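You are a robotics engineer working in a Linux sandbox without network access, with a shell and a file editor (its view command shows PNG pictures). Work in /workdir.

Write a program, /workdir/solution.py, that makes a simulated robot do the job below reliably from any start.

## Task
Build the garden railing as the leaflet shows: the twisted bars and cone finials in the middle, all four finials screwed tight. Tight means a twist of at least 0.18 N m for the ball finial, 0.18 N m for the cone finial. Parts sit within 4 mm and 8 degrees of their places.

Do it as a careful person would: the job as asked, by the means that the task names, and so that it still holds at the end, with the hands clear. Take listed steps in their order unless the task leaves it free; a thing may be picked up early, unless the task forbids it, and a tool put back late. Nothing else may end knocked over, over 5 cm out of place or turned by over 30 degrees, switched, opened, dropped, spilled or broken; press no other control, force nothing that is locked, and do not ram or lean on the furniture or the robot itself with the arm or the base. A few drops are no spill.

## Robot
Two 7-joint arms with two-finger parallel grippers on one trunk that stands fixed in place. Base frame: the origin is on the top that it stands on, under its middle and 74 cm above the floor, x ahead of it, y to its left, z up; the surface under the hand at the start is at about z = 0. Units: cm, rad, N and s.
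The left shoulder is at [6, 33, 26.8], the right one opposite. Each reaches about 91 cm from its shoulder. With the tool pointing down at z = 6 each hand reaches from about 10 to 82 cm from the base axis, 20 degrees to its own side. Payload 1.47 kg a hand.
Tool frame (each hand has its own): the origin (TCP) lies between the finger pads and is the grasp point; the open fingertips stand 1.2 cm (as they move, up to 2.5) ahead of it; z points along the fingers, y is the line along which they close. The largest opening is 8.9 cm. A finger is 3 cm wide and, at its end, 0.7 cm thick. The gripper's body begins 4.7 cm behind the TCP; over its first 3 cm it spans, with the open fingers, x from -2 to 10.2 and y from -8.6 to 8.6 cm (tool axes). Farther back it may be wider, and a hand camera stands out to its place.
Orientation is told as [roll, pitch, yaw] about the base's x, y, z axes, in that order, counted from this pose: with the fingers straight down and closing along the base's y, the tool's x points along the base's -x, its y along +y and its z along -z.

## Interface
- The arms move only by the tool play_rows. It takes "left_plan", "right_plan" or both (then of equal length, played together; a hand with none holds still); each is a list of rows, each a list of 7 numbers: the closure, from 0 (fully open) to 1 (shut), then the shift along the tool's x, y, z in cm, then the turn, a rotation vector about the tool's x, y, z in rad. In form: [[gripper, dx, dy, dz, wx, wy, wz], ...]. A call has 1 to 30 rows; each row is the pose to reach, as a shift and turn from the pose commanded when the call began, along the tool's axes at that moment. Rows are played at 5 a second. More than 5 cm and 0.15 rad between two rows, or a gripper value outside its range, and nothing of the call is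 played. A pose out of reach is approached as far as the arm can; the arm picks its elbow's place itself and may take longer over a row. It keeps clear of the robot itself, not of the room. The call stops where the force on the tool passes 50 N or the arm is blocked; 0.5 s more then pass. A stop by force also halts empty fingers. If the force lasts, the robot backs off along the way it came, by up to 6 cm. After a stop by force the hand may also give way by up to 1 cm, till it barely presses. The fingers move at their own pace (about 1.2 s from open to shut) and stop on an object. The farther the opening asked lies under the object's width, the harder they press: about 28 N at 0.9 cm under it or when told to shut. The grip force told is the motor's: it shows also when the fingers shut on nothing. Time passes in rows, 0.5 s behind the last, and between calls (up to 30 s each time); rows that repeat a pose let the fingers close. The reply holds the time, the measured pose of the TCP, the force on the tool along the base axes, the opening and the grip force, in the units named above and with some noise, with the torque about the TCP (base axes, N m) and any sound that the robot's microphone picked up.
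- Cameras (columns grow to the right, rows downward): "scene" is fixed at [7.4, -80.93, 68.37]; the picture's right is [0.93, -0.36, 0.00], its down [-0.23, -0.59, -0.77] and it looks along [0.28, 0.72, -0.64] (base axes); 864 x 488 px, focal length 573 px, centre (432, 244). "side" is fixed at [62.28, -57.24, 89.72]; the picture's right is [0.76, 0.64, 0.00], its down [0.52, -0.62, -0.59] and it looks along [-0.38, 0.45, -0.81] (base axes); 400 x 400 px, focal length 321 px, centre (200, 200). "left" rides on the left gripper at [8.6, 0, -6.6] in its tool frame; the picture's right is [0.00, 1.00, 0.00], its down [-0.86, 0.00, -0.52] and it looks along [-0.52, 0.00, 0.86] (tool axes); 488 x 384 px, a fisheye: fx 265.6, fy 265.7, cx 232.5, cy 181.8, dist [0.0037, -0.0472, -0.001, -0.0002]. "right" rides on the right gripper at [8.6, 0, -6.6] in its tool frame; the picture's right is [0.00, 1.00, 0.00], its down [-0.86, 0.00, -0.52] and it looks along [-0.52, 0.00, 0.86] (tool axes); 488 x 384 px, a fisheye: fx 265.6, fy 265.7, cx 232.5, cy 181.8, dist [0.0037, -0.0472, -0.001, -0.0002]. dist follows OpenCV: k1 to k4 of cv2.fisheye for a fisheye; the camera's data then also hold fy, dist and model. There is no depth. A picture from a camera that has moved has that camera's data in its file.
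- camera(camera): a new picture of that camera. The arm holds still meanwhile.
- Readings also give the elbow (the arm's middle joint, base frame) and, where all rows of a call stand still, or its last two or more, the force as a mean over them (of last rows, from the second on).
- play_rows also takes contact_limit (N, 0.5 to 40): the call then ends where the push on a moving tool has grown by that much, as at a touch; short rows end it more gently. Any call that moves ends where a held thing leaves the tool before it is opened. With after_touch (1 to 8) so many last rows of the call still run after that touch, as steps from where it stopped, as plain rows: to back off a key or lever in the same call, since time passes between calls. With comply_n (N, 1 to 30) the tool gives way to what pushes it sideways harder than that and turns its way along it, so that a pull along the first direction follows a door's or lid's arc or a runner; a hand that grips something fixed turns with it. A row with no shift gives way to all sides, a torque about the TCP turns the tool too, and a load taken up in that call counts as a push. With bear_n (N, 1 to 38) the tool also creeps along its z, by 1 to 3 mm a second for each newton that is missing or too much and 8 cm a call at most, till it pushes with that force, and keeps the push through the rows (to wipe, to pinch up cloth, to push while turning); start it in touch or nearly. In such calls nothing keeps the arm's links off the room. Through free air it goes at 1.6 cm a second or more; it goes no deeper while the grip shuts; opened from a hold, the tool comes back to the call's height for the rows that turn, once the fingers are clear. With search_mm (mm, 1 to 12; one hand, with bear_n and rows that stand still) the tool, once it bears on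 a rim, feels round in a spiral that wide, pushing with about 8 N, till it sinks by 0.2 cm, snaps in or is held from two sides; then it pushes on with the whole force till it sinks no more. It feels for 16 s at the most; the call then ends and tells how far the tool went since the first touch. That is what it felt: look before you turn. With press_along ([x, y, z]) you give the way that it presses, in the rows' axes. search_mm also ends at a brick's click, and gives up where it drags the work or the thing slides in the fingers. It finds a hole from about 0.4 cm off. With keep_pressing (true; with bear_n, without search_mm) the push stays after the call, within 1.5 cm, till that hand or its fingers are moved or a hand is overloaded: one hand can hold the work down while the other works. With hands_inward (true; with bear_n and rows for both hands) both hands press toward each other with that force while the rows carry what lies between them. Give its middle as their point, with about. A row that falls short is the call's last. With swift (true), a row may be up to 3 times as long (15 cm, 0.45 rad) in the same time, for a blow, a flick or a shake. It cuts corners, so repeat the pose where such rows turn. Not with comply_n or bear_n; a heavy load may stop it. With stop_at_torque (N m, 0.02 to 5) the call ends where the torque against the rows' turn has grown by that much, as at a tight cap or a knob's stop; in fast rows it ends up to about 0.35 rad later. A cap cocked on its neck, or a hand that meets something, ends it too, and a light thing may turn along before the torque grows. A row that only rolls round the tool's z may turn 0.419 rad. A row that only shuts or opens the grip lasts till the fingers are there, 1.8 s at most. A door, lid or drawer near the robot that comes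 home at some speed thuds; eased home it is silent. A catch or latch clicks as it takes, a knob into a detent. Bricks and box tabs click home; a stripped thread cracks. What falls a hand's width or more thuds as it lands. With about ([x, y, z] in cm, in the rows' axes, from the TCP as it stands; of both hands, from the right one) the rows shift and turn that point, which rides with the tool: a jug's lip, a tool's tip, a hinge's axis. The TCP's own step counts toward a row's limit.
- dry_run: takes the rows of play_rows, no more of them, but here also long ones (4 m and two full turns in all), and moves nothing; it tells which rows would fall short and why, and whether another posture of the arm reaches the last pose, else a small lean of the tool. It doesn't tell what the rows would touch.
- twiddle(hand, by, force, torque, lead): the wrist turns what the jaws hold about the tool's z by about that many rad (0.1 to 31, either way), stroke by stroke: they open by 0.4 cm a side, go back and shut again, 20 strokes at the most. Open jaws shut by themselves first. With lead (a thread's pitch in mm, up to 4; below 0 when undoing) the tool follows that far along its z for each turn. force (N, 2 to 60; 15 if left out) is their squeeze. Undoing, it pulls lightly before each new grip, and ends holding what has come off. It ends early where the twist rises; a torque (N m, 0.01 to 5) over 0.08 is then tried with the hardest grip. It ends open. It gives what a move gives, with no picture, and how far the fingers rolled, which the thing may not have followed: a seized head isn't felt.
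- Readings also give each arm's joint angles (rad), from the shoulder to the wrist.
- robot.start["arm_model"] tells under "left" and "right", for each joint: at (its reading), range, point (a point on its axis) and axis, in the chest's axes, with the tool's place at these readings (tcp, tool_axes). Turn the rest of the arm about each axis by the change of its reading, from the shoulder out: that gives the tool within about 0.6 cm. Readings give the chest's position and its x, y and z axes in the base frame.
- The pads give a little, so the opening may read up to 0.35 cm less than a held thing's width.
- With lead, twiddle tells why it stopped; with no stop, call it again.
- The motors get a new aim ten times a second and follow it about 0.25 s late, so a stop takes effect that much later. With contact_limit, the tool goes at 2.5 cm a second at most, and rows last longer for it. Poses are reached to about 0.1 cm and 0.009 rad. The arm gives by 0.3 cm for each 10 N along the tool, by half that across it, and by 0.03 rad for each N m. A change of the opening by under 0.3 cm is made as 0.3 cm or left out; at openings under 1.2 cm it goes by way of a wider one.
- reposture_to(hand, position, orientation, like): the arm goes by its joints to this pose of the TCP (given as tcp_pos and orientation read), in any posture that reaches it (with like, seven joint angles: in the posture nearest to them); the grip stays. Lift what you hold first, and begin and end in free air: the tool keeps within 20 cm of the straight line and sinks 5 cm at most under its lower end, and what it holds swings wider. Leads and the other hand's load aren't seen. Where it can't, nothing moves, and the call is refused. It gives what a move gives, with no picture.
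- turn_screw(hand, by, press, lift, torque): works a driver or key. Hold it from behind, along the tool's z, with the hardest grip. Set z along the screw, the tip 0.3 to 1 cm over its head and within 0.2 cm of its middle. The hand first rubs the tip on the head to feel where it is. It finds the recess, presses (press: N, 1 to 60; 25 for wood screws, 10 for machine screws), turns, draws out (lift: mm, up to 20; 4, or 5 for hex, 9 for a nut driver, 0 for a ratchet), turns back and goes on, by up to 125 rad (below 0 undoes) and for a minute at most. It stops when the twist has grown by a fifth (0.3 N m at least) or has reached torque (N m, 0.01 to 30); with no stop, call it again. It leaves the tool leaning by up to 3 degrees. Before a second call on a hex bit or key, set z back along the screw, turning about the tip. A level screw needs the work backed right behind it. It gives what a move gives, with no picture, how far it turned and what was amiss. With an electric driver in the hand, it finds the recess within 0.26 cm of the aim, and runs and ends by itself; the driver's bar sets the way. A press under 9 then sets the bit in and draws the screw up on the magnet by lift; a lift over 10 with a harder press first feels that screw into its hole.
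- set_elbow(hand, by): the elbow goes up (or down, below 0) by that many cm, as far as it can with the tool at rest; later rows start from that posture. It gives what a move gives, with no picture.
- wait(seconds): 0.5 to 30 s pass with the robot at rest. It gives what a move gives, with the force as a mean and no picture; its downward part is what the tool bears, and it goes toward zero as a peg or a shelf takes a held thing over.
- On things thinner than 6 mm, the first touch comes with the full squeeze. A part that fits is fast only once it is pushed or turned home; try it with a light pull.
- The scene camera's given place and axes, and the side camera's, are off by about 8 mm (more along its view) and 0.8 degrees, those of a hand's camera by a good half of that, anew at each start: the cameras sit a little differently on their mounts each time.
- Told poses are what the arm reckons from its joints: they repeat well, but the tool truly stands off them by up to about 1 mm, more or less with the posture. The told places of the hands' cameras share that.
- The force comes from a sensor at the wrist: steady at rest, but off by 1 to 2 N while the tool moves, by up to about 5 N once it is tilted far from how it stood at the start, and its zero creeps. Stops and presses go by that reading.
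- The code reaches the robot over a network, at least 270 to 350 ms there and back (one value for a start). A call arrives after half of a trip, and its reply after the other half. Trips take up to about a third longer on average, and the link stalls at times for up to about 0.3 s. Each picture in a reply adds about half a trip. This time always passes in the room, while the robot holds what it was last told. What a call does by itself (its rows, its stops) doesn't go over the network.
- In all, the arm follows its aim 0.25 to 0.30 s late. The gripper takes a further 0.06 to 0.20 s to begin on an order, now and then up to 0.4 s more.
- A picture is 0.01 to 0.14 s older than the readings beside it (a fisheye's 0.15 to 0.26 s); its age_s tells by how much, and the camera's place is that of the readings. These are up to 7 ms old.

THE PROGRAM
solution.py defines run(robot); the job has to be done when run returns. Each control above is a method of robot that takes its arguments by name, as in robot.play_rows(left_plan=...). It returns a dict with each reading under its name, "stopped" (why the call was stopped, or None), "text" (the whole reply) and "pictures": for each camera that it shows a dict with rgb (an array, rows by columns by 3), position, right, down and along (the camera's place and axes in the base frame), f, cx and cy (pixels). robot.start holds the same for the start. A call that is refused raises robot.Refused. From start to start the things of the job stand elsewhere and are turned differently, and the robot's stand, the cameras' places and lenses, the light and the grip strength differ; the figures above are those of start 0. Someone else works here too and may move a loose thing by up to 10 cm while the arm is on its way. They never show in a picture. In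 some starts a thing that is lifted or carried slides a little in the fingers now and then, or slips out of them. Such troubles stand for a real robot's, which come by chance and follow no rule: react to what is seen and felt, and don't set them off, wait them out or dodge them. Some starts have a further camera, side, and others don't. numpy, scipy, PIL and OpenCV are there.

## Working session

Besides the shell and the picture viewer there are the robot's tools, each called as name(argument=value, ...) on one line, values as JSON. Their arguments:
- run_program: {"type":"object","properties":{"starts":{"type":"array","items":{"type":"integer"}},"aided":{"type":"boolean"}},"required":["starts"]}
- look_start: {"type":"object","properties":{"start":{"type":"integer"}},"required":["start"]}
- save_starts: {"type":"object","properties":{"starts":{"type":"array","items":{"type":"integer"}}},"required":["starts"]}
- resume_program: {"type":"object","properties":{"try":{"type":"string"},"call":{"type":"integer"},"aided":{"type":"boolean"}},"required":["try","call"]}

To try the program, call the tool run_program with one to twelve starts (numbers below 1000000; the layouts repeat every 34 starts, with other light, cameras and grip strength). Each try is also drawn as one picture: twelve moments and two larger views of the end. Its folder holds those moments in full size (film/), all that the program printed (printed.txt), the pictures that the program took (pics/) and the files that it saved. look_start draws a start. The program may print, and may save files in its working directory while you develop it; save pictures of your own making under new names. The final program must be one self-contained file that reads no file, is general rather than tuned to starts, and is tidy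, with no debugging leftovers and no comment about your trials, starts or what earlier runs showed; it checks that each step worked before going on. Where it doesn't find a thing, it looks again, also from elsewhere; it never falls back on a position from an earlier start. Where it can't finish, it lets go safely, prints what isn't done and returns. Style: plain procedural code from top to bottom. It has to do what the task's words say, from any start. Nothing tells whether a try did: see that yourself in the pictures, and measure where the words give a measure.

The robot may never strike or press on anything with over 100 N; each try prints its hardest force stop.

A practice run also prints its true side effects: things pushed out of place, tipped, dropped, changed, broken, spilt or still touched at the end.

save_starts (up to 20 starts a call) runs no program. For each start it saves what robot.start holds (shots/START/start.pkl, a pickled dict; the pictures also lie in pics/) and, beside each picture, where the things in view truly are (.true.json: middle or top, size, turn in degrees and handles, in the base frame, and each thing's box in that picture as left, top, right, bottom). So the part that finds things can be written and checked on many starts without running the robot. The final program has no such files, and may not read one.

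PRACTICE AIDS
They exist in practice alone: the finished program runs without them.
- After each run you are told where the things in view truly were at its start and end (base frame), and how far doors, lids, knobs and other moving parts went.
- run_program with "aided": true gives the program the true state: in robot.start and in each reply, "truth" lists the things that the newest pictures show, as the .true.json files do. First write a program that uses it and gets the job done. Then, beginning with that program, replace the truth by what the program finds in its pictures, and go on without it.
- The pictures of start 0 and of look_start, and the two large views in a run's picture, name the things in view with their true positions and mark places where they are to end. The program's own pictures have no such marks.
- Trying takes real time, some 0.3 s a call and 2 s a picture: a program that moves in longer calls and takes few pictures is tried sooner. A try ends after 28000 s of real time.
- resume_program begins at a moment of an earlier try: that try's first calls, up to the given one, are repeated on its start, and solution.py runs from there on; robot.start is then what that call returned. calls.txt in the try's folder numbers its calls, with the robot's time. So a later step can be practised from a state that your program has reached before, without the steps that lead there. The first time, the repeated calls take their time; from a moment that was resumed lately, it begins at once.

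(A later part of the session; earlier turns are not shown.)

run_program(starts=[239,240,241,242,245,246,247,249,1043,1044], aided=true)

```text
start 239: the program ran to its end; ended at 2391 s after 932 calls; force stops 0; side effects: none; picture: runs/019_start239/film.png
truly, at the start (base frame, cm): foot rail middle [27.6, -2.4, 2.3], turned 165.0 degrees; plain bar middle [44.4, 28.5, 10.3], turned -125.0 degrees; copper knuckle middle [30.1, -47.5, 1.5], turned 139.0 degrees; twisted bar middle [47.3, 32.7, 10.3], turned -125.0 degrees; copper knuckle middle [23.8, -21.0, 1.5], turned -26.0 degrees; twisted bar middle [41.6, 24.4, 10.3], turned -125.0 degrees; copper knuckle middle [22.1, -35.3, 1.5], turned -33.0 degrees; plain bar middle [38.7, 20.3, 10.3], turned -125.0 degrees; copper knuckle middle [8.8, -17.1, 1.5], turned 156.0 degrees; straight rail middle [39.1, -35.0, 1.6], turned -97.0 degrees; scrolled rail middle [48.0, -45.6, 1.6], turned 96.0 degrees; ball finial middle [16.1, 14.7, 1.2], turned 28.0 degrees; cone finial middle [18.9, 33.3, 1.2], turned 23.0 degrees; cone finial middle [27.2, 13.6, 1.2], turned -164.0 degrees; ball finial middle [24.7, 27.9, 2.0], turned -68.0 degrees; bar block middle [43.0, 26.5, 2.0], turned -125.0 degrees
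truly, at the end (base frame, cm): foot rail middle [27.6, -2.4, 2.3], turned 165.0 degrees; plain bar middle [16.0, 0.7, 10.7], turned -105.0 degrees; copper knuckle middle [39.2, -5.6, 17.0], turned -119.0 degrees; twisted bar middle [31.5, -3.5, 10.7], turned -107.0 degrees; copper knuckle middle [31.6, -3.5, 17.0], turned 57.0 degrees; twisted bar middle [23.8, -1.4, 10.7], turned 73.0 degrees; copper knuckle middle [16.0, 0.8, 17.0], turned -79.0 degrees; plain bar middle [39.2, -5.6, 10.7], turned -107.0 degrees; copper knuckle middle [23.7, -1.4, 17.0], turned -69.0 degrees; straight rail middle [27.6, -2.4, 15.1], turned -15.0 degrees; scrolled rail middle [27.7, -2.4, 20.1], turned 165.0 degrees; ball finial middle [39.2, -5.6, 21.3], turned 19.0 degrees; cone finial middle [23.8, -1.4, 22.0], turned 100.0 degrees; cone finial middle [31.5, -3.5, 22.0], turned 173.0 degrees; ball finial middle [34.0, 2.1, 1.2], turned -144.0 degrees
the knuckle has left the fingers; looking again
the ball finial has left the fingers; looking again
The ball finial does not show in its seat; looking for it on the table.
Stopped: the ball finial does not get tight. Not done: ball finial, ball finial.
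real time 3549 cpu 190 MB 243

start 240: the program ran to its end; ended at 2959 s after 1175 calls; force stops 0; side effects: none; picture: runs/019_start240/film.png
truly, at the start (base frame, cm): foot rail middle [28.2, -7.7, 2.3], turned -89.0 degrees; plain bar middle [44.4, 19.4, 10.3], turned -93.0 degrees; copper knuckle middle [41.6, -17.6, 1.5], turned -9.0 degrees; twisted bar middle [44.7, 24.4, 10.3], turned -93.0 degrees; copper knuckle middle [33.1, -38.1, 1.5], turned -131.0 degrees; twisted bar middle [44.1, 14.5, 10.3], turned -93.0 degrees; copper knuckle middle [40.3, -55.7, 1.5], turned 53.0 degrees; plain bar middle [43.8, 9.5, 10.3], turned -93.0 degrees; copper knuckle middle [12.3, -1.9, 1.5], turned -8.0 degrees; straight rail middle [42.9, -37.2, 1.6], turned -71.0 degrees; scrolled rail middle [18.2, -52.3, 1.6], turned 88.0 degrees; ball finial middle [12.2, 17.8, 1.2], turned 169.0 degrees; cone finial middle [17.3, 33.4, 2.8], turned -129.0 degrees; cone finial middle [27.4, 15.5, 1.2], turned 103.0 degrees; ball finial middle [15.2, 25.4, 2.0], turned -56.0 degrees; bar block middle [44.3, 16.9, 2.0], turned -93.0 degrees
truly, at the end (base frame, cm): foot rail middle [28.5, -7.6, 2.3], turned -90.0 degrees; plain bar middle [28.5, -19.6, 10.7], turned 178.0 degrees; copper knuckle middle [28.5, -11.7, 17.0], turned -70.0 degrees; twisted bar middle [28.5, -11.6, 10.7], turned 178.0 degrees; copper knuckle middle [28.5, -3.7, 17.0], turned 17.0 degrees; twisted bar middle [28.5, -3.6, 10.7], turned 178.0 degrees; copper knuckle middle [28.5, -19.6, 17.0], turned 117.0 degrees; plain bar middle [28.5, 4.4, 10.7], turned 180.0 degrees; copper knuckle middle [28.5, 4.4, 17.0], turned 115.0 degrees; straight rail middle [28.5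, -7.6, 15.1], turned -90.0 degrees; scrolled rail middle [28.5, -7.7, 20.1], turned 90.0 degrees; ball finial middle [28.8, 1.1, 20.5], turned 5.0 degrees; cone finial middle [28.5, -3.6, 22.0], turned -150.0 degrees; cone finial middle [28.5, -11.6, 22.0], turned 161.0 degrees; ball finial middle [28.5, -19.6, 21.3], turned -87.0 degrees
the knuckle is not where it was; looking again
the part has left the fingers; looking again
the cone finial has left the fingers; looking again
The ball finial does not show in its seat; looking for it on the table.
the ball finial is not where it was; looking again
The ball finial does not show in its seat; looking for it on the table.
Stopped: dev time. Not done: ball finial.
real time 4306 cpu 296 MB 236

start 241: the program ran to its end; ended at 3372 s after 1570 calls; force stops 0; side effects: gr knuckle on the floor; gr bar on the floor; gr knuckle on the floor; picture: runs/019_start241/film.png
truly, at the start (base frame, cm): foot rail middle [22.9, -8.4, 2.3], turned -176.0 degrees; plain bar middle [44.4, 22.8, 10.3], turned -96.0 degrees; copper knuckle middle [29.5, -27.9, 1.5], turned 22.0 degrees; twisted bar middle [45.0, 27.7, 10.3], turned -96.0 degrees; copper knuckle middle [15.7, -36.9, 1.5], turned 173.0 degrees; twisted bar middle [43.9, 17.8, 10.3], turned -96.0 degrees; copper knuckle middle [32.5, -40.5, 1.5], turned 175.0 degrees; plain bar middle [43.4, 12.8, 10.3], turned -96.0 degrees; copper knuckle middle [21.2, -34.3, 1.5], turned -8.0 degrees; straight rail middle [38.5, -41.8, 1.6], turned -91.0 degrees; scrolled rail middle [44.9, -42.0, 2.8], turned -91.0 degrees; ball finial middle [21.8, 13.1, 1.2], turned 54.0 degrees; cone finial middle [33.3, 35.4, 1.2], turned 114.0 degrees; cone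 finial middle [12.0, 7.1, 2.8], turned -95.0 degrees; ball finial middle [20.8, 23.0, 1.2], turned 146.0 degrees; railing leaflet middle [61.2, -16.5, 13.3], turned -96.0 degrees
truly, at the end (base frame, cm): foot rail middle [20.6, 3.8, 2.3], turned 177.0 degrees; plain bar middle [32.4, 3.4, 10.8], turned 177.0 degrees; copper knuckle middle [-223.7, -313.7, -72.7], turned 17.0 degrees; twisted bar middle [-66.6, -29.9, -73.3], turned 11.0 degrees; copper knuckle middle [32.2, 3.5, 19.1], turned 166.0 degrees; twisted bar middle [24.5, 3.5, 10.7], turned 87.0 degrees; copper knuckle middle [-24.9, -8.5, -72.6], turned 123.0 degrees; plain bar middle [-2.0, -4.3, 0.6], turned -134.0 degrees; copper knuckle middle [24.4, 3.4, 17.3], turned -43.0 degrees; straight rail middle [20.6, 3.5, 14.4], turned 0.0 degrees; scrolled rail middle [23.9, -0.8, 2.2], turned 5.0 degrees; ball finial middle [21.8, 13.1, 1.2], turned 54.0 degrees; cone finial middle [33.3, 35.4, 1.2], turned 114.0 degrees; cone finial middle [12.0, 7.2, 2.8], turned -96.0 degrees; ball finial middle [20.8, 23.0, 1.2], turned 146.0 degrees
The straight rail does not show in its seat; looking for it on the table.
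The straight rail does not show in its seat; looking for it on the table.
The knuckle does not show in its seat; looking for it on the table.
The knuckle does not show in its seat; looking for it on the table.
The knuckle does not show in its seat; looking for it on the table.
The knuckle does not show in its seat; looking for it on the table.
the knuckle is not where it was; looking again
The knuckle does not show in its seat; looking for it on the table.
the knuckle is not where it was; looking again
The knuckle does not show in its seat; looking for it on the table.
The knuckle does not show in its seat; looking for it on the table.
The knuckle does not show in its seat; looking for it on the table.
the railing is not where it was; looking again
the scrolled rail cannot be gripped as planned; looking again
the scrolled rail cannot be gripped as planned; looking again
the scrolled rail cannot be gripped as planned; looking again
the scrolled rail cannot be gripped as planned; looking again
the scrolled rail is not where it was; looking again
the scrolled rail cannot be gripped as planned; looking again
the scrolled rail cannot be gripped as planned; looking again
the scrolled rail cannot be gripped as planned; looking again
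the scrolled rail has left the fingers; looking again
the scrolled rail cannot be gripped as planned; looking again
the scrolled rail cannot be gripped as planned; looking again
the scrolled rail cannot be gripped as planned; looking again
Stopped: dev limit. Not done: scrolled rail, cone finial, cone finial, ball finial, ball finial.
real time 4131 cpu 313 MB 266

start 242: the program ran to its end; ended at 2178 s after 945 calls; force stops 0; side effects: none; picture: runs/019_start242/film.png
truly, at the start (base frame, cm): foot rail middle [23.5, -12.0, 2.3], turned -90.0 degrees; plain bar middle [42.3, 9.9, 10.3], turned -86.0 degrees; copper knuckle middle [9.9, -2.0, 1.5], turned 33.0 degrees; twisted bar middle [42.0, 14.9, 10.3], turned -86.0 degrees; copper knuckle middle [39.1, -11.0, 1.5], turned 74.0 degrees; twisted bar middle [42.7, 4.9, 10.3], turned -86.0 degrees; copper knuckle middle [29.5, -45.3, 1.5], turned -29.0 degrees; plain bar middle [43.0, -0.1, 10.3], turned -86.0 degrees; copper knuckle middle [24.3, -56.0, 1.5], turned 136.0 degrees; straight rail middle [36.8, -36.5, 1.6], turned -80.0 degrees; scrolled rail middle [43.1, -35.4, 2.8], turned -80.0 degrees; ball finial middle [21.2, 12.9, 1.2], turned 137.0 degrees; cone finial middle [22.8, 33.1, 1.2], turned -140.0 degrees; cone finial middle [29.5, 11.5, 1.2], turned 67.0 degrees; ball finial middle [23.6, 22.1, 2.0], turned -77.0 degrees; railing leaflet middle [60.4, -8.8, 13.3], turned -89.0 degrees
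truly, at the end (base frame, cm): foot rail middle [23.5, -12.0, 2.3], turned -90.0 degrees; plain bar middle [42.2, 9.9, 10.3], turned -85.0 degrees; copper knuckle middle [9.9, -2.0, 1.5], turned 33.0 degrees; twisted bar middle [19.1, -7.8, 4.0], turned -75.0 degrees; copper knuckle middle [39.1, -11.0, 1.5], turned 74.0 degrees; twisted bar middle [23.5, -16.0, 10.7], turned 180.0 degrees; copper knuckle middle [29.5, -45.3, 1.5], turned -29.0 degrees; plain bar middle [43.0, -0.1, 10.3], turned -85.0 degrees; copper knuckle middle [24.3, -56.0, 1.5], turned 136.0 degrees; straight rail middle [36.8, -36.5, 1.6], turned -80.0 degrees; scrolled rail middle [43.1, -35.4, 2.8], turned -80.0 degrees; ball finial middle [21.2, 12.9, 1.2], turned 137.0 degrees; cone finial middle [22.8, 33.1, 1.2], turned -140.0 degrees; cone finial middle [29.5, 11.5, 1.2], turned 67.0 degrees; ball finial middle [23.6, 22.1, 2.0], turned -77.0 degrees
the part has left the fingers; looking again
the twisted bar is not where it was; looking again
the twisted bar cannot be gripped as planned; looking again
the twisted bar is not where it was put; looking again
the twisted bar is not where it was; looking again
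the twisted bar is not where it was put; looking again
the twisted bar cannot be gripped as planned; looking again
the twisted bar cannot be gripped as planned; looking again
The twisted bar does not show in its seat; looking for it on the table.
the twisted bar cannot be gripped as planned; looking again
the twisted bar cannot be gripped as planned; looking again
the twisted bar cannot be gripped as planned; looking again
the twisted bar cannot be gripped as planned; looking again
the twisted bar cannot be gripped as planned; looking again
the twisted bar cannot be gripped as planned; looking again
the twisted bar cannot be gripped as planned; looking again
Stopped: dev limit. Not done: twisted bar, plain bar, plain bar, straight rail, knuckle, knuckle, knuckle, knuckle, scrolled rail, cone finial, cone finial, ball finial, ball finial.
real time 2574 cpu 356 MB 275

start 245: the program ran to its end; ended at 2937 s after 1204 calls; force stops 0; side effects: none; picture: runs/019_start245/film.png
truly, at the start (base frame, cm): foot rail middle [22.7, -27.0, 2.3], turned 86.0 degrees; plain bar middle [43.8, 17.9, 10.3], turned -123.0 degrees; copper knuckle middle [37.3, -23.4, 1.5], turned 30.0 degrees; twisted bar middle [46.6, 22.1, 10.3], turned -123.0 degrees; copper knuckle middle [44.4, -25.5, 1.5], turned -136.0 degrees; twisted bar middle [41.1, 13.7, 10.3], turned -123.0 degrees; copper knuckle middle [31.8, -50.2, 1.5], turned 99.0 degrees; plain bar middle [38.3, 9.6, 10.3], turned -123.0 degrees; copper knuckle middle [10.0, -62.6, 1.5], turned -103.0 degrees; straight rail middle [40.1, -47.9, 1.6], turned -92.0 degrees; scrolled rail middle [46.5, -48.1, 2.8], turned -92.0 degrees; ball finial middle [14.8, 9.2, 2.0], turned -57.0 degrees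; cone finial middle [16.3, 27.2, 1.2], turned -147.0 degrees; cone finial middle [24.3, 1.9, 1.2], turned -60.0 degrees; ball finial middle [24.2, 9.1, 2.0], turned -80.0 degrees; rail rest middle [43.3, -48.0, 0.6], turned -92.0 degrees
truly, at the end (base frame, cm): foot rail middle [22.8, -26.0, 2.3], turned 86.0 degrees; plain bar middle [21.9, -38.0, 10.7], turned 174.0 degrees; copper knuckle middle [22.5, -30.1, 17.0], turned -37.0 degrees; twisted bar middle [22.5, -30.0, 10.7], turned -6.0 degrees; copper knuckle middle [21.9, -37.9, 17.0], turned 10.0 degrees; twisted bar middle [23.1, -22.1, 10.7], turned 174.0 degrees; copper knuckle middle [23.1, -22.1, 17.0], turned 65.0 degrees; plain bar middle [23.6, -14.0, 10.7], turned -94.0 degrees; copper knuckle middle [23.7, -14.0, 17.0], turned 103.0 degrees; straight rail middle [22.8, -26.0, 15.1], turned 86.0 degrees; scrolled rail middle [22.8, -26.1, 20.1], turned -94.0 degrees; ball finial middle [18.4, -15.4, 1.2], turned -115.0 degrees; cone finial middle [23.1, -22.1, 22.0], turned -47.0 degrees; cone finial middle [22.5, -30.0, 22.0], turned -144.0 degrees; ball finial middle [21.9, -38.0, 21.3], turned 66.0 degrees
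the knuckle is not where it was; looking again
the cone finial is not where it was; looking again
The ball finial does not show in its seat; looking for it on the table.
there is no way for the ball finial; looking again
the ball finial is not where it was put; looking again
The ball finial does not show in its seat; looking for it on the table.
The ball finial does not show in its seat; looking for it on the table.
Stopped: dev time. Not done: ball finial.
real time 4421 cpu 224 MB 246

start 246: the program ran to its end; ended at 3292 s after 1296 calls; force stops 0; side effects: gr finial was dropped, not set down; gr finial was dropped, not set down; picture: runs/019_start246/film.png
truly, at the start (base frame, cm): foot rail middle [24.5, -1.0, 2.3], turned 4.0 degrees; plain bar middle [34.7, 27.2, 10.3], turned -66.0 degrees; copper knuckle middle [50.9, -16.1, 1.5], turned -141.0 degrees; twisted bar middle [32.6, 31.7, 10.3], turned -66.0 degrees; copper knuckle middle [5.7, -20.0, 1.5], turned -32.0 degrees; twisted bar middle [36.7, 22.6, 10.3], turned -66.0 degrees; copper knuckle middle [17.6, -60.1, 1.5], turned 127.0 degrees; plain bar middle [38.8, 18.1, 10.3], turned -66.0 degrees; copper knuckle middle [14.0, -17.8, 1.5], turned 62.0 degrees; straight rail middle [31.9, -37.5, 1.6], turned -108.0 degrees; scrolled rail middle [42.4, -27.3, 2.5], turned 75.0 degrees; ball finial middle [18.7, 21.7, 2.0], turned -76.0 degrees; cone finial middle [18.6, 30.7, 2.8], turned -85.0 degrees; cone finial middle [22.4, 15.2, 1.2], turned -100.0 degrees; ball finial middle [13.3, 24.9, 2.0], turned -92.0 degrees; bar block middle [35.7, 24.9, 2.0], turned -66.0 degrees
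truly, at the end (base frame, cm): foot rail middle [24.1, 0.5, 2.3], turned -2.0 degrees; plain bar middle [36.0, 0.0, 10.7], turned 88.0 degrees; copper knuckle middle [12.1, 0.9, 17.0], turned 69.0 degrees; twisted bar middle [20.0, 0.7, 10.7], turned 87.0 degrees; copper knuckle middle [36.1, 0.0, 17.0], turned -65.0 degrees; twisted bar middle [28.0, 0.3, 10.7], turned 86.0 degrees; copper knuckle middle [20.1, 0.7, 17.0], turned -145.0 degrees; plain bar middle [12.1, 1.0, 10.7], turned 86.0 degrees; copper knuckle middle [28.0, 0.3, 17.0], turned 0.0 degrees; straight rail middle [24.0, 0.5, 15.1], turned 178.0 degrees; scrolled rail middle [24.0, 0.5, 20.1], turned 177.0 degrees; ball finial middle [14.4, -5.6, 1.2], turned 179.0 degrees; cone finial middle [28.0, 0.3, 22.0], turned 94.0 degrees; cone finial middle [20.0, 0.7, 22.0], turned -110.0 degrees; ball finial middle [12.1, 1.0, 21.3], turned 117.0 degrees
the cone finial is not where it was; looking again
The ball finial does not show in its seat; looking for it on the table.
The ball finial does not show in its seat; looking for it on the table.
The ball finial does not show in its seat; looking for it on the table.
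The ball finial does not show in its seat; looking for it on the table.
Stopped: dev time. Not done: ball finial.
real time 4878 cpu 334 MB 252

start 247: the program ran to its end; ended at 3087 s after 1197 calls; force stops 1, the hardest at 50 N; side effects: none; picture: runs/019_start247/film.png
truly, at the start (base frame, cm): foot rail middle [32.3, -0.2, 2.3], turned -177.0 degrees; plain bar middle [35.0, 26.5, 10.3], turned -90.0 degrees; copper knuckle middle [61.9, -28.5, 1.5], turned -135.0 degrees; twisted bar middle [35.0, 31.5, 10.3], turned -90.0 degrees; copper knuckle middle [25.7, -30.7, 1.5], turned -15.0 degrees; twisted bar middle [35.0, 21.5, 10.3], turned -90.0 degrees; copper knuckle middle [22.7, -15.7, 1.5], turned -147.0 degrees; plain bar middle [35.0, 16.5, 10.3], turned -90.0 degrees; copper knuckle middle [5.9, -18.6, 1.5], turned 67.0 degrees; straight rail middle [38.3, -39.9, 1.6], turned -74.0 degrees; scrolled rail middle [41.6, -29.6, 2.7], turned -72.0 degrees; ball finial middle [45.5, 16.9, 1.2], turned -145.0 degrees; cone finial middle [19.8, 31.1, 2.8], turned -77.0 degrees; cone finial middle [16.4, 11.5, 1.2], turned 61.0 degrees; ball finial middle [22.5, 17.6, 1.2], turned 99.0 degrees; bar block middle [35.0, 24.0, 2.0], turned -90.0 degrees
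truly, at the end (base frame, cm): foot rail middle [32.3, -0.2, 2.3], turned -177.0 degrees; plain bar middle [44.2, 0.4, 10.7], turned -87.0 degrees; copper knuckle middle [20.3, -0.8, 17.0], turned 138.0 degrees; twisted bar middle [28.3, -0.4, 10.7], turned 91.0 degrees; copper knuckle middle [36.3, 0.0, 17.0], turned -41.0 degrees; twisted bar middle [36.2, 0.0, 10.7], turned -89.0 degrees; copper knuckle middle [28.2, -0.4, 17.0], turned 66.0 degrees; plain bar middle [20.3, -0.8, 10.7], turned -89.0 degrees; copper knuckle middle [44.1, 0.4, 17.0], turned -162.0 degrees; straight rail middle [32.3, -0.2, 15.1], turned 3.0 degrees; scrolled rail middle [32.3, -0.2, 20.1], turned -177.0 degrees; ball finial middle [45.5, 16.9, 1.2], turned -145.0 degrees; cone finial middle [36.2, 0.0, 22.0], turned 84.0 degrees; cone finial middle [28.3, -0.4, 22.0], turned -79.0 degrees; ball finial middle [20.3, -0.8, 21.3], turned -25.0 degrees
the knuckle does not go in; looking again
the knuckle cannot be gripped as planned; looking again
the knuckle cannot be gripped as planned; looking again
the knuckle cannot be gripped as planned; looking again
the knuckle cannot be gripped as planned; looking again
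the knuckle cannot be gripped as planned; looking again
the ball finial cannot be gripped as planned; looking again
Stopped: dev time. Not done: ball finial.
real time 4601 cpu 353 MB 246

start 249: the program ran to its end; ended at 2508 s after 1010 calls; force stops 0; side effects: none; picture: runs/019_start249/film.png
truly, at the start (base frame, cm): foot rail middle [27.8, -15.7, 2.3], turned -12.0 degrees; plain bar middle [34.5, 11.1, 10.3], turned -60.0 degrees; copper knuckle middle [2.7, -43.0, 1.5], turned 5.0 degrees; twisted bar middle [32.0, 15.5, 10.3], turned -60.0 degrees; copper knuckle middle [29.4, -33.0, 1.5], turned 67.0 degrees; twisted bar middle [37.0, 6.8, 10.3], turned -60.0 degrees; copper knuckle middle [58.1, -46.3, 1.5], turned 80.0 degrees; plain bar middle [39.6, 2.5, 10.3], turned -60.0 degrees; copper knuckle middle [19.5, -57.2, 1.5], turned -44.0 degrees; straight rail middle [38.6, -42.3, 1.6], turned -91.0 degrees; scrolled rail middle [28.0, -66.5, 1.6], turned 87.0 degrees; ball finial middle [16.6, 5.0, 2.0], turned -81.0 degrees; cone finial middle [16.4, 23.2, 1.2], turned 93.0 degrees; cone finial middle [14.9, -1.2, 1.2], turned 73.0 degrees; ball finial middle [12.7, 11.5, 1.2], turned 122.0 degrees; railing leaflet middle [60.6, -19.3, 13.3], turned -88.0 degrees
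truly, at the end (base frame, cm): foot rail middle [27.8, -15.7, 2.3], turned -12.0 degrees; plain bar middle [39.5, -18.2, 10.7], turned -105.0 degrees; copper knuckle middle [16.0, -13.2, 17.0], turned 88.0 degrees; twisted bar middle [31.7, -16.6, 10.7], turned -104.0 degrees; copper knuckle middle [23.9, -14.9, 17.0], turned 53.0 degrees; twisted bar middle [23.9, -14.9, 10.7], turned -104.0 degrees; copper knuckle middle [31.7, -16.6, 17.0], turned 153.0 degrees; plain bar middle [16.0, -13.2, 10.7], turned -103.0 degrees; copper knuckle middle [39.5, -18.3, 17.0], turned -55.0 degrees; straight rail middle [27.8, -15.7, 15.1], turned -12.0 degrees; scrolled rail middle [27.8, -15.7, 20.1], turned -12.0 degrees; ball finial middle [39.5, -18.2, 21.3], turned 1.0 degrees; cone finial middle [23.9, -14.9, 22.0], turned -14.0 degrees; cone finial middle [31.7, -16.6, 22.0], turned -117.0 degrees; ball finial middle [12.7, 11.5, 1.2], turned 122.0 degrees
the knuckle has left the fingers; looking again
the part has left the fingers; looking again
the part has left the fingers; looking again
the scrolled rail cannot be gripped as planned; looking again
the cone finial cannot be gripped as planned; looking again
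Stopped: the ball finial does not get tight. Not done: ball finial, ball finial.
real time 3608 cpu 158 MB 276

start 1043: the program ran to its end; ended at 1308 s after 614 calls; force stops 0; side effects: none; picture: runs/019_start1043/film.png
truly, at the start (base frame, cm): foot rail middle [31.6, -17.4, 2.3], turned -5.0 degrees; plain bar middle [42.2, 12.1, 10.3], turned -118.0 degrees; copper knuckle middle [52.0, -32.1, 1.5], turned 38.0 degrees; twisted bar middle [44.6, 16.5, 10.3], turned -118.0 degrees; copper knuckle middle [30.8, -55.6, 1.5], turned -102.0 degrees; twisted bar middle [39.9, 7.7, 10.3], turned -118.0 degrees; copper knuckle middle [30.9, -32.6, 1.5], turned 47.0 degrees; plain bar middle [37.5, 3.3, 10.3], turned -118.0 degrees; copper knuckle middle [5.0, -44.0, 1.5], turned 62.0 degrees; straight rail middle [39.0, -42.8, 1.6], turned -97.0 degrees; scrolled rail middle [45.4, -43.6, 2.8], turned -97.0 degrees; ball finial middle [27.2, 8.2, 1.2], turned -35.0 degrees; cone finial middle [18.7, 26.9, 1.2], turned -98.0 degrees; cone finial middle [19.7, -0.7, 1.2], turned 43.0 degrees; ball finial middle [14.2, 10.7, 1.2], turned -109.0 degrees; bar block middle [41.1, 9.9, 2.0], turned -118.0 degrees
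truly, at the end (base frame, cm): foot rail middle [31.6, -17.4, 2.3], turned -5.0 degrees; plain bar middle [43.5, -18.5, 10.7], turned 85.0 degrees; copper knuckle middle [52.0, -32.1, 1.5], turned 38.0 degrees; twisted bar middle [27.6, -17.0, 10.7], turned -95.0 degrees; copper knuckle middle [30.8, -55.6, 1.5], turned -102.0 degrees; twisted bar middle [35.6, -17.7, 10.7], turned -95.0 degrees; copper knuckle middle [30.9, -32.6, 1.5], turned 47.0 degrees; plain bar middle [19.6, -16.3, 10.7], turned -95.0 degrees; copper knuckle middle [5.0, -44.0, 1.5], turned 62.0 degrees; straight rail middle [39.0, -42.8, 1.6], turned -97.0 degrees; scrolled rail middle [45.4, -43.6, 2.8], turned -97.0 degrees; ball finial middle [27.2, 8.2, 1.2], turned -35.0 degrees; cone finial middle [18.7, 26.9, 1.2], turned -98.0 degrees; cone finial middle [19.7, -0.7, 1.2], turned 43.0 degrees; ball finial middle [14.2, 10.7, 1.2], turned -109.0 degrees
the twisted bar has left the fingers; looking again
the twisted bar cannot be gripped as planned; looking again
the twisted bar cannot be gripped as planned; looking again
the twisted bar cannot be gripped as planned; looking again
the twisted bar cannot be gripped as planned; looking again
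the twisted bar cannot be gripped as planned; looking again
there is no way for the plain bar; looking again
Stopped: dev time. Not done: straight rail, knuckle, knuckle, knuckle, knuckle, scrolled rail, cone finial, cone finial, ball finial, ball finial.
real time 1592 cpu 133 MB 266

start 1044: the program ran to its end; ended at 1142 s after 536 calls; force stops 0; side effects: none; picture: runs/019_start1044/film.png
truly, at the start (base frame, cm): foot rail middle [30.0, -10.0, 2.3], turned 178.0 degrees; plain bar middle [35.4, 13.3, 10.3], turned -73.0 degrees; copper knuckle middle [25.8, -65.1, 1.5], turned -156.0 degrees; twisted bar middle [33.9, 18.1, 10.3], turned -73.0 degrees; copper knuckle middle [18.0, -27.1, 1.5], turned -108.0 degrees; twisted bar middle [36.8, 8.5, 10.3], turned -73.0 degrees; copper knuckle middle [25.0, -21.5, 1.5], turned -113.0 degrees; plain bar middle [38.3, 3.7, 10.3], turned -73.0 degrees; copper knuckle middle [12.3, -52.2, 1.5], turned -14.0 degrees; straight rail middle [36.9, -46.6, 1.6], turned -95.0 degrees; scrolled rail middle [43.3, -47.1, 2.8], turned -95.0 degrees; ball finial middle [15.9, 1.7, 1.2], turned 151.0 degrees; cone finial middle [7.2, 13.3, 1.2], turned 144.0 degrees; cone finial middle [13.5, 7.9, 2.8], turned -105.0 degrees; ball finial middle [16.1, 16.9, 2.0], turned -64.0 degrees; railing leaflet middle [59.6, -20.0, 13.3], turned -87.0 degrees
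truly, at the end (base frame, cm): foot rail middle [30.0, -10.0, 2.3], turned 178.0 degrees; plain bar middle [18.0, -9.6, 10.7], turned -92.0 degrees; copper knuckle middle [25.8, -65.1, 1.5], turned -156.0 degrees; twisted bar middle [34.0, -10.1, 10.7], turned 88.0 degrees; copper knuckle middle [18.0, -27.1, 1.5], turned -108.0 degrees; twisted bar middle [26.0, -9.9, 10.7], turned 88.0 degrees; copper knuckle middle [25.0, -21.5, 1.5], turned -113.0 degrees; plain bar middle [42.0, -10.3, 10.7], turned -91.0 degrees; copper knuckle middle [12.3, -52.2, 1.5], turned -14.0 degrees; straight rail middle [36.9, -46.6, 1.6], turned -95.0 degrees; scrolled rail middle [43.3, -47.1, 2.8], turned -95.0 degrees; ball finial middle [15.9, 1.7, 1.2], turned 151.0 degrees; cone finial middle [7.2, 13.3, 1.2], turned 144.0 degrees; cone finial middle [13.5, 7.9, 2.8], turned -105.0 degrees; ball finial middle [16.1, 16.9, 2.0], turned -64.0 degrees
the twisted bar has left the fingers; looking again
the twisted bar is not where it was; looking again
the twisted bar is not where it was; looking again
the twisted bar is not where it was; looking again
the twisted bar cannot be gripped as planned; looking again
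there is no way for the plain bar; looking again
Stopped: dev time. Not done: straight rail, knuckle, knuckle, knuckle, knuckle, scrolled rail, cone finial, cone finial, ball finial, ball finial.
real time 1388 cpu 126 MB 239
```

```bash
cd /workdir; cat > tmp/from.sh <<'E'
#!/bin/bash
# from.sh run_start pattern [lines] [width]: log from the first line with the pattern on
sed 's/np.float64//g; s/  */ /g; s/hardest press of base, trunk or arm so far/HP/' /workdir/runs/$1/log.txt | sed -n "/$2/,\$p" | grep -v -E "identify|parked|\] block|\] bar |in place|\] stock|\] top|\] pin" | head -${3:-60} | cut -c1-${4:-190}
E
chmod +x tmp/from.sh; tmp/from.sh 019_start249 "PLAN ball" 70 230
```

```text
[2179 p184] PLAN ball -12.0 right 5.1 0 [16.621 5.031 0. ] 0.0
[2187 p185] refit ball [-0.019 0.061 0. ] 0.0 0.79 0.9 []
[2190 p186] refit ball [-0.07 0.003 0. ] 0.0 0.68 0.92 []
[2190 p186] TRUE ball finial [16.6, 5.0, 2.0] [0.0, 3.9] -81.0 0
[2196 p186] grip [16.47, 5.11, 4.39] [-0.002, 0.001, 2.618] F [0.5, 0.6, 0.2] gap 2.65
[2214 p188] held ball 0 0 [-0.434 -0.026 0.252 0.001 -0.057 0. ] 0.91
[2214 p188] held ball 0 -0.0 [-0.124 -0.027 0. 0.002 0. 0. ] 0.7
[2214 p188] railing [0.044 0.015] 0.85
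[2220 p188] over [ 0.007 -0.037]
[2223 p188] MOVE [38.86, -18.14, 24.61] [0.001, 0.002, -1.78] F [0.2, 1.0, -0.5] gap 2.65
[2223 p188] gauge 0.02 [ 0.2 1. -0.5]
[2233 p190] held ball 0 0 [-0.395 0.007 0.314 -0.003 0.01 0. ] 0.86
[2233 p190] held ball 0 0.0 [0.012 0.002 0. 0. 0. 0. ] 0.46
[2233 p190] railing [-0.01 0.02] 0.85
[2240 p190] over [-0.006 -0.077]
[2240 p190] TRUE ball finial [39.5, -18.0, 22.5] [20.4, 24.6] 28.0 5
[2242 p190] MOVE [39.46, -18.21, 24.66] [-0.009, -0.005, -1.771] F [0.2, 0.6, 0.0] gap 2.65
[2242 p190] in 0.05 [39.46, -18.21, 24.66] [-0.009, -0.005, -1.771] F [0.2, 0.6, 0.0] gap 2.65
[2252 p190] MOVE [39.56, -18.24, 24.42] [-0.01, -0.005, -1.78] F [-0.8, -0.1, 1.1] gap 2.65 the right tool went since the first touch: [0.08, -0.03, -0.27] stopped in row 3 (right hand): it sank and bears again, or is held from tw
[2252 p190] press 20.01 [39.56, -18.24, 24.42] [-0.01, -0.005, -1.78] F [-0.8, -0.1, 1.1] gap 2.65 the right tool went since the first touch: [0.08, -0.03, -0.27] stopped in row 3 (right hand): it sank and bears again, or is held 
[2273 p190] twiddle [39.55, -18.03, 24.33] [0.007, 0.004, 1.443] F [0.4, 0.9, -0.5] gap 4.05 fingers rolled: 6.196 strokes: 3
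[2302 p190] twiddle [39.45, -18.21, 24.34] [0.005, 0.0, 1.443] F [0.3, 0.8, -0.1] gap 3.95 fingers rolled: 6.196 strokes: 3
[2331 p190] twiddle [39.53, -18.18, 24.25] [0.003, 0.007, 1.445] F [-0.2, 1.0, -0.6] gap 3.88 fingers rolled: 6.196 strokes: 3
[2360 p190] twiddle [39.48, -18.15, 24.31] [-0.004, 0.003, 1.44] F [0.5, 0.7, -0.2] gap 3.92 fingers rolled: 6.196 strokes: 3
[2389 p190] twiddle [39.5, -18.18, 24.3] [0.007, 0.0, 1.449] F [0.6, 1.3, -0.6] gap 4.05 fingers rolled: 6.196 strokes: 3
[2419 p190] twiddle [39.45, -18.18, 24.28] [0.002, 0.002, 1.44] F [0.2, 0.8, -0.3] gap 4.08 fingers rolled: 6.196 strokes: 3
[2442 p190] twiddle [39.47, -18.18, 24.28] [0.007, 0.0, 3.122] F [0.5, 0.6, -0.6] gap 4.12 fingers rolled: 1.082 strokes: 3 stopped: the twist at the wrist rose to the torque asked for
[2461 p190] twiddle [39.42, -18.18, 25.67] [0.009, 0.0, -1.917] F [0.0, 0.8, 0.2] gap 0.0 fingers rolled: 0.157 strokes: 1 stopped: the grip shut on nothing
[2467 p191] railing [-0.021 -0.075] 0.85
[2467 p191] check ball [((0.1), 0.7), ((0.12), 0.59), ((1.34), 0.14), ((1.84), 0.02), ((2.74), -0.03), ((3.08), 0.04)]
[2467 p191] TRUE ball finial [39.5, -18.2, 21.3] [19.3, 23.2] 1.0 0
[2480 p191] twiddle [39.44, -17.99, 25.64] [-0.002, -0.002, -1.778] F [0.1, 0.9, 0.0] gap 0.0 fingers rolled: 0.0 strokes: 0 stopped: the grip shut on nothing
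[2486 p192] railing [0.029 0.039] 0.84
[2486 p192] check ball [((0.09), 0.68), ((0.11), 0.59), ((1.39), 0.12), ((1.89), 0.01), ((3.02), 0.01), ((3.07), 0.02)]
[2486 p192] TRUE ball finial [39.5, -18.2, 21.3] [19.3, 23.2] 1.0 0
[2498 p192] twiddle [39.36, -18.12, 25.68] [0.002, 0.002, -1.777] F [0.0, 0.8, -0.4] gap 0.0 fingers rolled: 0.0 strokes: 0 stopped: the grip shut on nothing
[2504 p193] railing [-0.022 0.028] 0.85
[2504 p193] check ball [((0.09), 0.66), ((0.11), 0.55), ((1.36), 0.16), ((1.85), 0.03), ((2.73), 0.01), ((3.08), 0.06)]
[2504 p193] TRUE ball finial [39.5, -18.2, 21.3] [19.3, 23.2] 1.0 0
```

```bash
cd /workdir; for s in 239 240; do echo == $s; tmp/from.sh 019_start$s "PLAN ball" 400 200 | grep -E "PLAN|twiddle|check|TRUE|press|ASTRAY| in |gauge|held" | cut -c1-175 | head -75; done
```

```text
== 239
[1681 p118] PLAN ball -12.0 left 2.6 1.2 stop [24.679 27.881 0. ] 0.0
[1708 p120] TRUE ball finial [24.7, 27.9, 2.0] [0.0, 3.9] -68.0 0
[1722 p120] MOVE [41.86, 49.25, 6.48] [-0.002, -0.298, 1.052] F [-0.9, -1.5, 4.4] gap 0.0 stopped in row 9 (left hand): the held thing left the tool; the commanded pose is now
[1722 p120] landed 2.12 [41.86, 49.25, 6.48] [-0.002, -0.298, 1.052] F [-0.9, -1.5, 4.4] gap 0.0 stopped in row 9 (left hand): the held thing left the tool; the commanded pose
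[1722 p120] ASTRAY the ball finial has left the fingers
[1756 p128] TRUE ball finial [42.0, 49.3, 2.0] [0.0, 3.9] -153.0 0
[1769 p130] TRUE ball finial [42.0, 49.3, 2.0] [0.0, 3.9] -153.0 0
[1769 p130] PLAN ball -12.0 left 5.1 0 [41.938 49.378 0. ] 0.0
[1783 p132] TRUE ball finial [42.0, 49.3, 2.0] [0.0, 3.9] -153.0 0
[1802 p134] held ball 0 0 [-0.295 -0.062 0.626 -0.003 -0.052 -0. ] 0.78
[1810 p134] gauge 0.37 [-0.5 -0.4 1.9]
[1819 p136] held ball 0 0 [-0.057 0.005 0.404 -0.004 -0.013 -0. ] 0.88
[1819 p136] held ball 0 -0.0 [ 0.339 0.11 0. -0.006 0. 0. ] 0.44
[1825 p136] TRUE ball finial [39.3, -5.2, 23.0] [20.6, 25.5] -141.0 19
[1825 p136] in 0.73 [39.29, -5.44, 25.04] [0.009, 0.056, 1.317] F [-1.2, -0.4, 1.1] gap 2.52
[1834 p138] held ball 0 0 [-0.251 -0.107 0.493 0.002 -0.007 0. ] 0.56
[1844 p138] gauge 0.66 [-0.8 -0.2 1.3]
[1854 p140] held ball 0 0 [-0.029 -0.011 0.666 -0.003 0.05 -0. ] 0.52
[1854 p140] held ball 0 0.0 [ 0.325 -0.041 0. 0. -0. 0. ] 0.19
[1860 p140] TRUE ball finial [39.3, -5.0, 22.8] [20.4, 25.3] -142.0 19
[1862 p140] in 0.05 [39.22, -5.07, 24.52] [0.014, 0.061, 1.311] F [-1.5, -0.1, -0.4] gap 2.52
[1870 p140] MOVE [38.97, -4.67, 23.84] [0.0, 0.063, 1.334] F [-1.8, 0.2, 1.2] gap 2.52 the left tool went since the first touch: [-0.22, 0.44, -0.64] stopped in row 3 (left ha
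[1870 p140] press 19.57 [38.97, -4.67, 23.84] [0.0, 0.063, 1.334] F [-1.8, 0.2, 1.2] gap 2.52 the left tool went since the first touch: [-0.22, 0.44, -0.64] stopped in row 3 (
[1890 p140] twiddle [39.51, -4.37, 23.83] [0.071, 0.014, 2.74] F [-0.6, -0.2, 1.0] gap 0.0 heard: thud fingers rolled: 1.745 strokes: 2 stopped: the grip shut on nothing
[1895 p141] check ball [((-0.19), 0.28), ((0.85), 0.1), ((1.51), 0.06), ((2.14), 0.08), ((2.96), 0.11), ((3.37), 0.07)]
[1895 p141] TRUE ball finial [34.0, 2.1, 1.2] [-0.7, 3.2] -144.0 87
[1899 p142] check ball [((-0.0), 0.17), ((0.59), -0.01), ((1.58), 0.07), ((2.17), 0.04), ((2.91), 0.14), ((3.64), 0.06)]
[1899 p142] TRUE ball finial [34.0, 2.1, 1.2] [-0.7, 3.2] -144.0 87
[1934 p150] TRUE ball finial [34.0, 2.1, 1.2] [-0.7, 3.2] -144.0 87
[1949 p152] TRUE ball finial [34.0, 2.1, 1.2] [-0.7, 3.2] -144.0 87
[1949 p152] PLAN ball -12.0 right 1.1 0.0 stop rough [15.163 16.376 1.219] 1.52
[1987 p154] TRUE ball finial [16.1, 14.7, 1.2] [-0.1, 2.6] 28.0 87
[2016 p156] TRUE ball finial [21.9, 17.6, 1.2] [-0.1, 2.6] 60.0 87
[2016 p156] PLAN ball -12.0 left 2.6 0 stop [20.228 18.533 1.219] 1.52
[2050 p158] TRUE ball finial [21.9, 17.6, 1.2] [-0.1, 2.6] 60.0 87
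[2076 p158] PLAN ball -12.0 right 4.6 0 [22. 17.5 0. ] 0.0
[2094 p160] TRUE ball finial [21.9, 17.5, 2.0] [0.0, 3.9] -30.0 0
[2117 p162] held ball 0 0 [-0.325 -0.054 0.227 -0. -0.066 0. ] 0.85
[2117 p162] held ball 0 -0.0 [-0.043 -0.052 -0. 0.002 -0. -0. ] 0.76
[2125 p162] gauge 0.05 [-0.4 -0.1 -1.1]
[2135 p164] held ball 0 0 [-0.267 0.037 0.295 -0.004 -0.055 -0. ] 0.75
[2135 p164] held ball 0 -0.0 [ 0.06 0.012 0. 0.005 0. -0. ] 0.69
[2141 p164] TRUE ball finial [39.2, -5.5, 22.4] [20.5, 24.4] 45.0 0
[2143 p164] in -0.18 [39.16, -5.46, 24.48] [-0.011, 0.0, -1.831] F [0.1, -0.6, -2.2] gap 2.59
[2163 p164] twiddle [39.21, -5.53, 24.47] [0.003, 0.002, 1.393] F [-0.3, -0.1, -1.3] gap 3.88 fingers rolled: 6.196 strokes: 3
[2192 p164] twiddle [39.12, -5.61, 24.25] [-0.003, -0.002, 1.403] F [-0.2, -0.3, -1.1] gap 3.92 fingers rolled: 6.196 strokes: 3
[2221 p164] twiddle [39.04, -5.59, 24.43] [-0.002, 0.002, 1.389] F [-0.3, -0.1, -1.0] gap 4.03 fingers rolled: 6.196 strokes: 3
[2249 p164] twiddle [39.13, -5.57, 24.28] [-0.003, -0.006, 1.395] F [0.3, 0.0, -1.1] gap 4.09 fingers rolled: 6.196 strokes: 3
[2277 p164] twiddle [39.18, -5.61, 24.36] [0.0, 0.005, 1.394] F [-0.3, 0.1, -1.0] gap 4.09 fingers rolled: 6.196 strokes: 3
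[2306 p164] twiddle [39.12, -5.6, 24.38] [0.002, 0.003, 1.4] F [0.1, -0.1, -1.3] gap 4.03 fingers rolled: 6.196 strokes: 3
[2329 p164] twiddle [39.12, -5.56, 24.32] [0.007, 0.005, -1.705] F [-0.2, 0.1, -0.9] gap 3.95 fingers rolled: 0.698 strokes: 2 stopped: the twist at the wrist rose to the torq
[2348 p164] twiddle [39.18, -5.45, 25.58] [0.0, 0.001, -2.072] F [-0.3, 0.3, -0.6] gap 0.0 fingers rolled: 0.017 strokes: 1 stopped: the grip shut on nothing
[2353 p165] check ball [((-0.05), 0.66), ((0.01), 0.56), ((1.38), 0.05), ((1.77), 0.11), ((2.86), 0.13), ((3.3), -0.06)]
[2353 p165] TRUE ball finial [39.2, -5.6, 21.3] [19.3, 23.2] 19.0 0
[2365 p165] twiddle [39.11, -5.43, 25.59] [-0.001, 0.002, -1.832] F [-0.4, -0.1, -0.6] gap 0.0 fingers rolled: 0.0 strokes: 0 stopped: the grip shut on nothing
[2370 p166] check ball [((-0.03), 0.69), ((0.0), 0.59), ((1.32), 0.13), ((1.81), 0.12), ((2.88), 0.07), ((3.44), 0.01)]
[2370 p166] TRUE ball finial [39.2, -5.6, 21.3] [19.3, 23.2] 19.0 0
[2382 p166] twiddle [39.06, -5.46, 25.59] [0.005, 0.0, -1.831] F [-0.4, 0.1, -0.3] gap 0.0 fingers rolled: 0.0 strokes: 0 stopped: the grip shut on nothing
[2387 p167] check ball [((-0.05), 0.66), ((-0.0), 0.57), ((1.3), 0.08), ((1.87), 0.04), ((2.9), 0.06), ((3.12), 0.02)]
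[2387 p167] TRUE ball finial [39.2, -5.6, 21.3] [19.3, 23.2] 19.0 0
== 240
[1909 p153] PLAN ball -12.0 left 2.6 2.4 stop [15.253 25.381 0. ] 0.0
[1944 p155] TRUE ball finial [15.2, 25.4, 2.0] [0.0, 3.9] -56.0 0
[1966 p155] PLAN ball -12.0 right 4.3 0 [26. 21. 0.] 0.0
[1985 p157] TRUE ball finial [26.0, 21.0, 2.0] [0.0, 3.9] 4.0 0
[2008 p159] held ball 0 0 [-0.326 0.034 0.304 0.002 -0.055 -0. ] 0.88
[2008 p159] held ball 0 -0.0 [ 0.021 0.025 0. 0.003 0. -0. ] 0.67
[2017 p159] gauge 0.0 [-2. -0.9 0.2]
[2028 p161] held ball 0 0 [-0.281 0.002 0.254 -0. -0.046 0. ] 0.81
[2028 p161] held ball 0 -0.0 [-0. -0.01 0. 0.006 0.001 -0. ] 0.65
[2035 p161] TRUE ball finial [28.6, -19.6, 22.7] [20.7, 24.6] -60.0 1
[2035 p161] in 0.44 [28.6, -19.68, 25.09] [-0.012, 0.0, -3.135] F [-1.9, 0.1, -1.7] gap 2.64
[2046 p163] held ball 0 0 [-0.365 0.014 0.286 -0.003 -0.05 -0. ] 0.88
[2046 p163] held ball 0 -0.0 [-0.042 -0.005 0. 0. 0.001 -0. ] 0.69
[2054 p163] gauge 0.02 [-2.1 -0.9 0.2]
[2065 p165] held ball 0 0 [-0.329 -0.006 0.328 -0.002 -0.045 -0. ] 0.89
[2065 p165] held ball 0 -0.0 [ 0.033 -0.036 0. 0.001 0.001 -0. ] 0.6
[2071 p165] TRUE ball finial [28.7, -19.6, 22.7] [20.7, 24.7] -61.0 1
[2071 p165] in 0.48 [28.68, -19.65, 25.15] [-0.012, -0.007, -3.135] F [-1.9, 0.1, -1.8] gap 2.64
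[2082 p167] held ball 0 0 [-0.327 0.061 0.28 -0.001 -0.023 -0. ] 0.86
[2082 p167] held ball 0 -0.0 [-0.02 0.047 0. -0. 0.001 -0. ] 0.58
[2090 p167] gauge 0.0 [-1.9 -0.3 -0.3]
[2100 p169] held ball 0 0 [-0.355 0.029 0.308 0. -0.04 -0. ] 0.9
[2100 p169] held ball 0 -0.0 [-0.013 -0.013 0. 0.002 0.001 -0. ] 0.58
[2106 p169] TRUE ball finial [28.6, -19.6, 22.5] [20.5, 24.6] -61.0 2
[2109 p169] in -0.19 [28.54, -19.69, 24.48] [-0.01, -0.004, -3.135] F [-2.3, -1.0, -1.5] gap 2.64
[2129 p169] twiddle [28.54, -19.76, 24.43] [0.01, 0.0, 0.092] F [-2.0, -0.4, -0.6] gap 3.88 fingers rolled: 6.196 strokes: 3
[2158 p169] twiddle [28.46, -19.7, 24.34] [0.005, 0.0, 0.084] F [-1.6, -0.9, -0.9] gap 3.93 fingers rolled: 6.196 strokes: 3
[2187 p169] twiddle [28.56, -19.66, 24.24] [0.005, 0.002, 0.094] F [-1.7, -0.1, -0.7] gap 3.96 fingers rolled: 6.196 strokes: 3
[2217 p169] twiddle [28.52, -19.65, 24.37] [-0.002, 0.0, 0.089] F [-1.9, -0.5, -1.1] gap 4.05 fingers rolled: 6.196 strokes: 3
[2246 p169] twiddle [28.51, -19.68, 24.29] [0.002, 0.002, 0.089] F [-2.3, -0.5, -0.8] gap 4.05 fingers rolled: 6.196 strokes: 3
[2275 p169] twiddle [28.38, -19.67, 24.37] [0.002, -0.007, 0.089] F [-2.0, -0.5, -1.2] gap 3.96 fingers rolled: 6.196 strokes: 3
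[2298 p169] twiddle [28.44, -19.67, 24.39] [-0.002, -0.005, -3.028] F [-2.1, -0.5, -0.7] gap 4.0 fingers rolled: 0.698 strokes: 2 stopped: the twist at the wrist rose to the t
[2315 p169] twiddle [28.52, -19.7, 24.33] [0.002, -0.002, 2.892] F [-2.4, -0.7, -1.3] gap 4.0 fingers rolled: 0.017 strokes: 2 stopped: the twist at the wrist rose to the torq
[2319 p170] check ball [((0.04), 0.8), ((0.06), 0.7), ((1.33), 0.14), ((2.13), 0.03), ((2.96), 0.09), ((3.1), 0.13)]
[2319 p170] TRUE ball finial [28.4, -19.7, 21.3] [19.3, 23.2] -87.0 0
[2319 p170] PLAN ball 12.0 right 0.8 1.0 stop rough [11.957 15.957 1.219] 1.52
[2350 p172] TRUE ball finial [12.2, 17.8, 1.2] [-0.1, 2.6] 169.0 87
[2389 p174] TRUE ball finial [25.9, 21.0, 1.2] [-0.1, 2.6] -60.0 87
[2389 p174] PLAN ball 12.0 right 2.3 0 stop [27.728 21.9 1.219] 1.52
[2408 p176] TRUE ball finial [25.9, 21.0, 1.2] [-0.1, 2.6] -60.0 87
[2434 p176] PLAN ball 12.0 right 4.5 0 [42. -7. 0.] 0.0
[2445 p178] TRUE ball finial [41.9, -6.9, 2.0] [0.0, 3.9] -120.0 0
[2468 p180] held ball 0 0 [-0.369 0.02 0.294 0.003 -0.05 -0. ] 0.78
[2468 p180] held ball 0 -0.0 [-0.038 0.001 0. 0.004 0.001 -0. ] 0.68
[2476 p180] gauge 0.13 [-2. -0.3 -0.3]
[2486 p182] held ball 0 0 [-0.268 0.02 0.455 -0.002 -0.058 -0. ] 0.56
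[2486 p182] held ball 0 -0.0 [ 0.296 0.032 0. 0.001 -0. -0. ] 0.47
[2492 p182] TRUE ball finial [28.4, 4.2, 22.7] [20.3, 25.2] 144.0 18
[2494 p182] in -0.03 [28.69, 4.12, 24.68] [-0.002, -0.002, -3.135] F [-2.0, -1.2, -2.0] gap 2.57
[2512 p182] press 19.68 [28.88, 4.32, 24.19] [-0.007, -0.004, -3.121] F [-4.6, -4.0, 3.2] gap 2.52 the right tool went since the first touch: [0.19, 0.16, -0.44]
[2533 p182] twiddle [28.4, 4.2, 23.96] [0.002, 0.014, -1.724] F [-1.5, -0.4, -0.9] gap 0.0 heard: thud fingers rolled: 1.745 strokes: 2 stopped: the grip shut on nothing
[2538 p183] check ball [((-0.2), 0.11), ((0.62), 0.14), ((1.19), 0.05), ((2.21), 0.07), ((2.78), 0.01), ((3.63), 0.1)]
[2538 p183] TRUE ball finial [38.8, 14.9, 1.2] [-0.7, 3.2] -174.0 87
[2543 p184] check ball [((0.05), 0.08), ((0.57), -0.01), ((1.48), -0.04), ((2.21), -0.01), ((3.05), 0.06), ((3.51), 0.04)]
[2543 p184] TRUE ball finial [38.8, 14.9, 1.2] [-0.7, 3.2] -174.0 87
[2574 p192] TRUE ball finial [38.8, 14.9, 1.2] [-0.7, 3.2] -174.0 87
[2589 p194] TRUE ball finial [38.8, 14.9, 1.2] [-0.7, 3.2] -174.0 87
[2589 p194] PLAN ball 12.0 left -0.8 3.7 stop rough [38.549 16.727 1.219] 1.52
[2614 p195] ASTRAY the ball finial is not where it was
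[2647 p203] TRUE ball finial [38.8, 14.9, 1.2] [-0.7, 3.2] -174.0 87
[2660 p205] TRUE ball finial [38.8, 14.9, 1.2] [-0.7, 3.2] -174.0 87
[2660 p205] PLAN ball 12.0 right -1.2 3.6 stop rough [38.666 16.752 1.193] 1.51
[2689 p207] TRUE ball finial [38.8, 14.9, 1.2] [-0.7, 3.2] -174.0 87
[2724 p209] TRUE ball finial [25.9, 21.1, 1.2] [-0.7, 3.2] 149.0 87
[2724 p209] PLAN ball 12.0 left 2.3 0 stop [26.958 22.802 1.219] 1.52
[2738 p209] PLAN ball 12.0 left 2.6 0 stop [26.958 22.802 1.219] 1.52
[2756 p211] TRUE ball finial [25.9, 21.1, 1.2] [-0.7, 3.2] 149.0 87
[2783 p211] PLAN ball 12.0 right 4.3 0 [26. 21. 0.] 0.0
[2802 p213] TRUE ball finial [25.9, 21.0, 2.0] [0.0, 3.9] 113.0 0
[2824 p215] held ball 0 0 [-0.375 0.026 0.22 0.001 -0.053 -0. ] 0.77
[2824 p215] held ball 0 -0.0 [-0.119 0.025 0. 0.002 0. -0. ] 0.62
[2832 p215] gauge 0.2 [-2.1 0. -0.5]
[2842 p217] held ball 0 0 [-0.266 -0.025 0.57 -0.001 0.024 -0. ] 0.45
[2842 p217] held ball 0 0.0 [ 0.444 -0.037 0. 0.001 -0. -0. ] 0.41
[2848 p217] TRUE ball finial [28.7, 4.3, 22.8] [20.2, 25.3] 55.0 23
```

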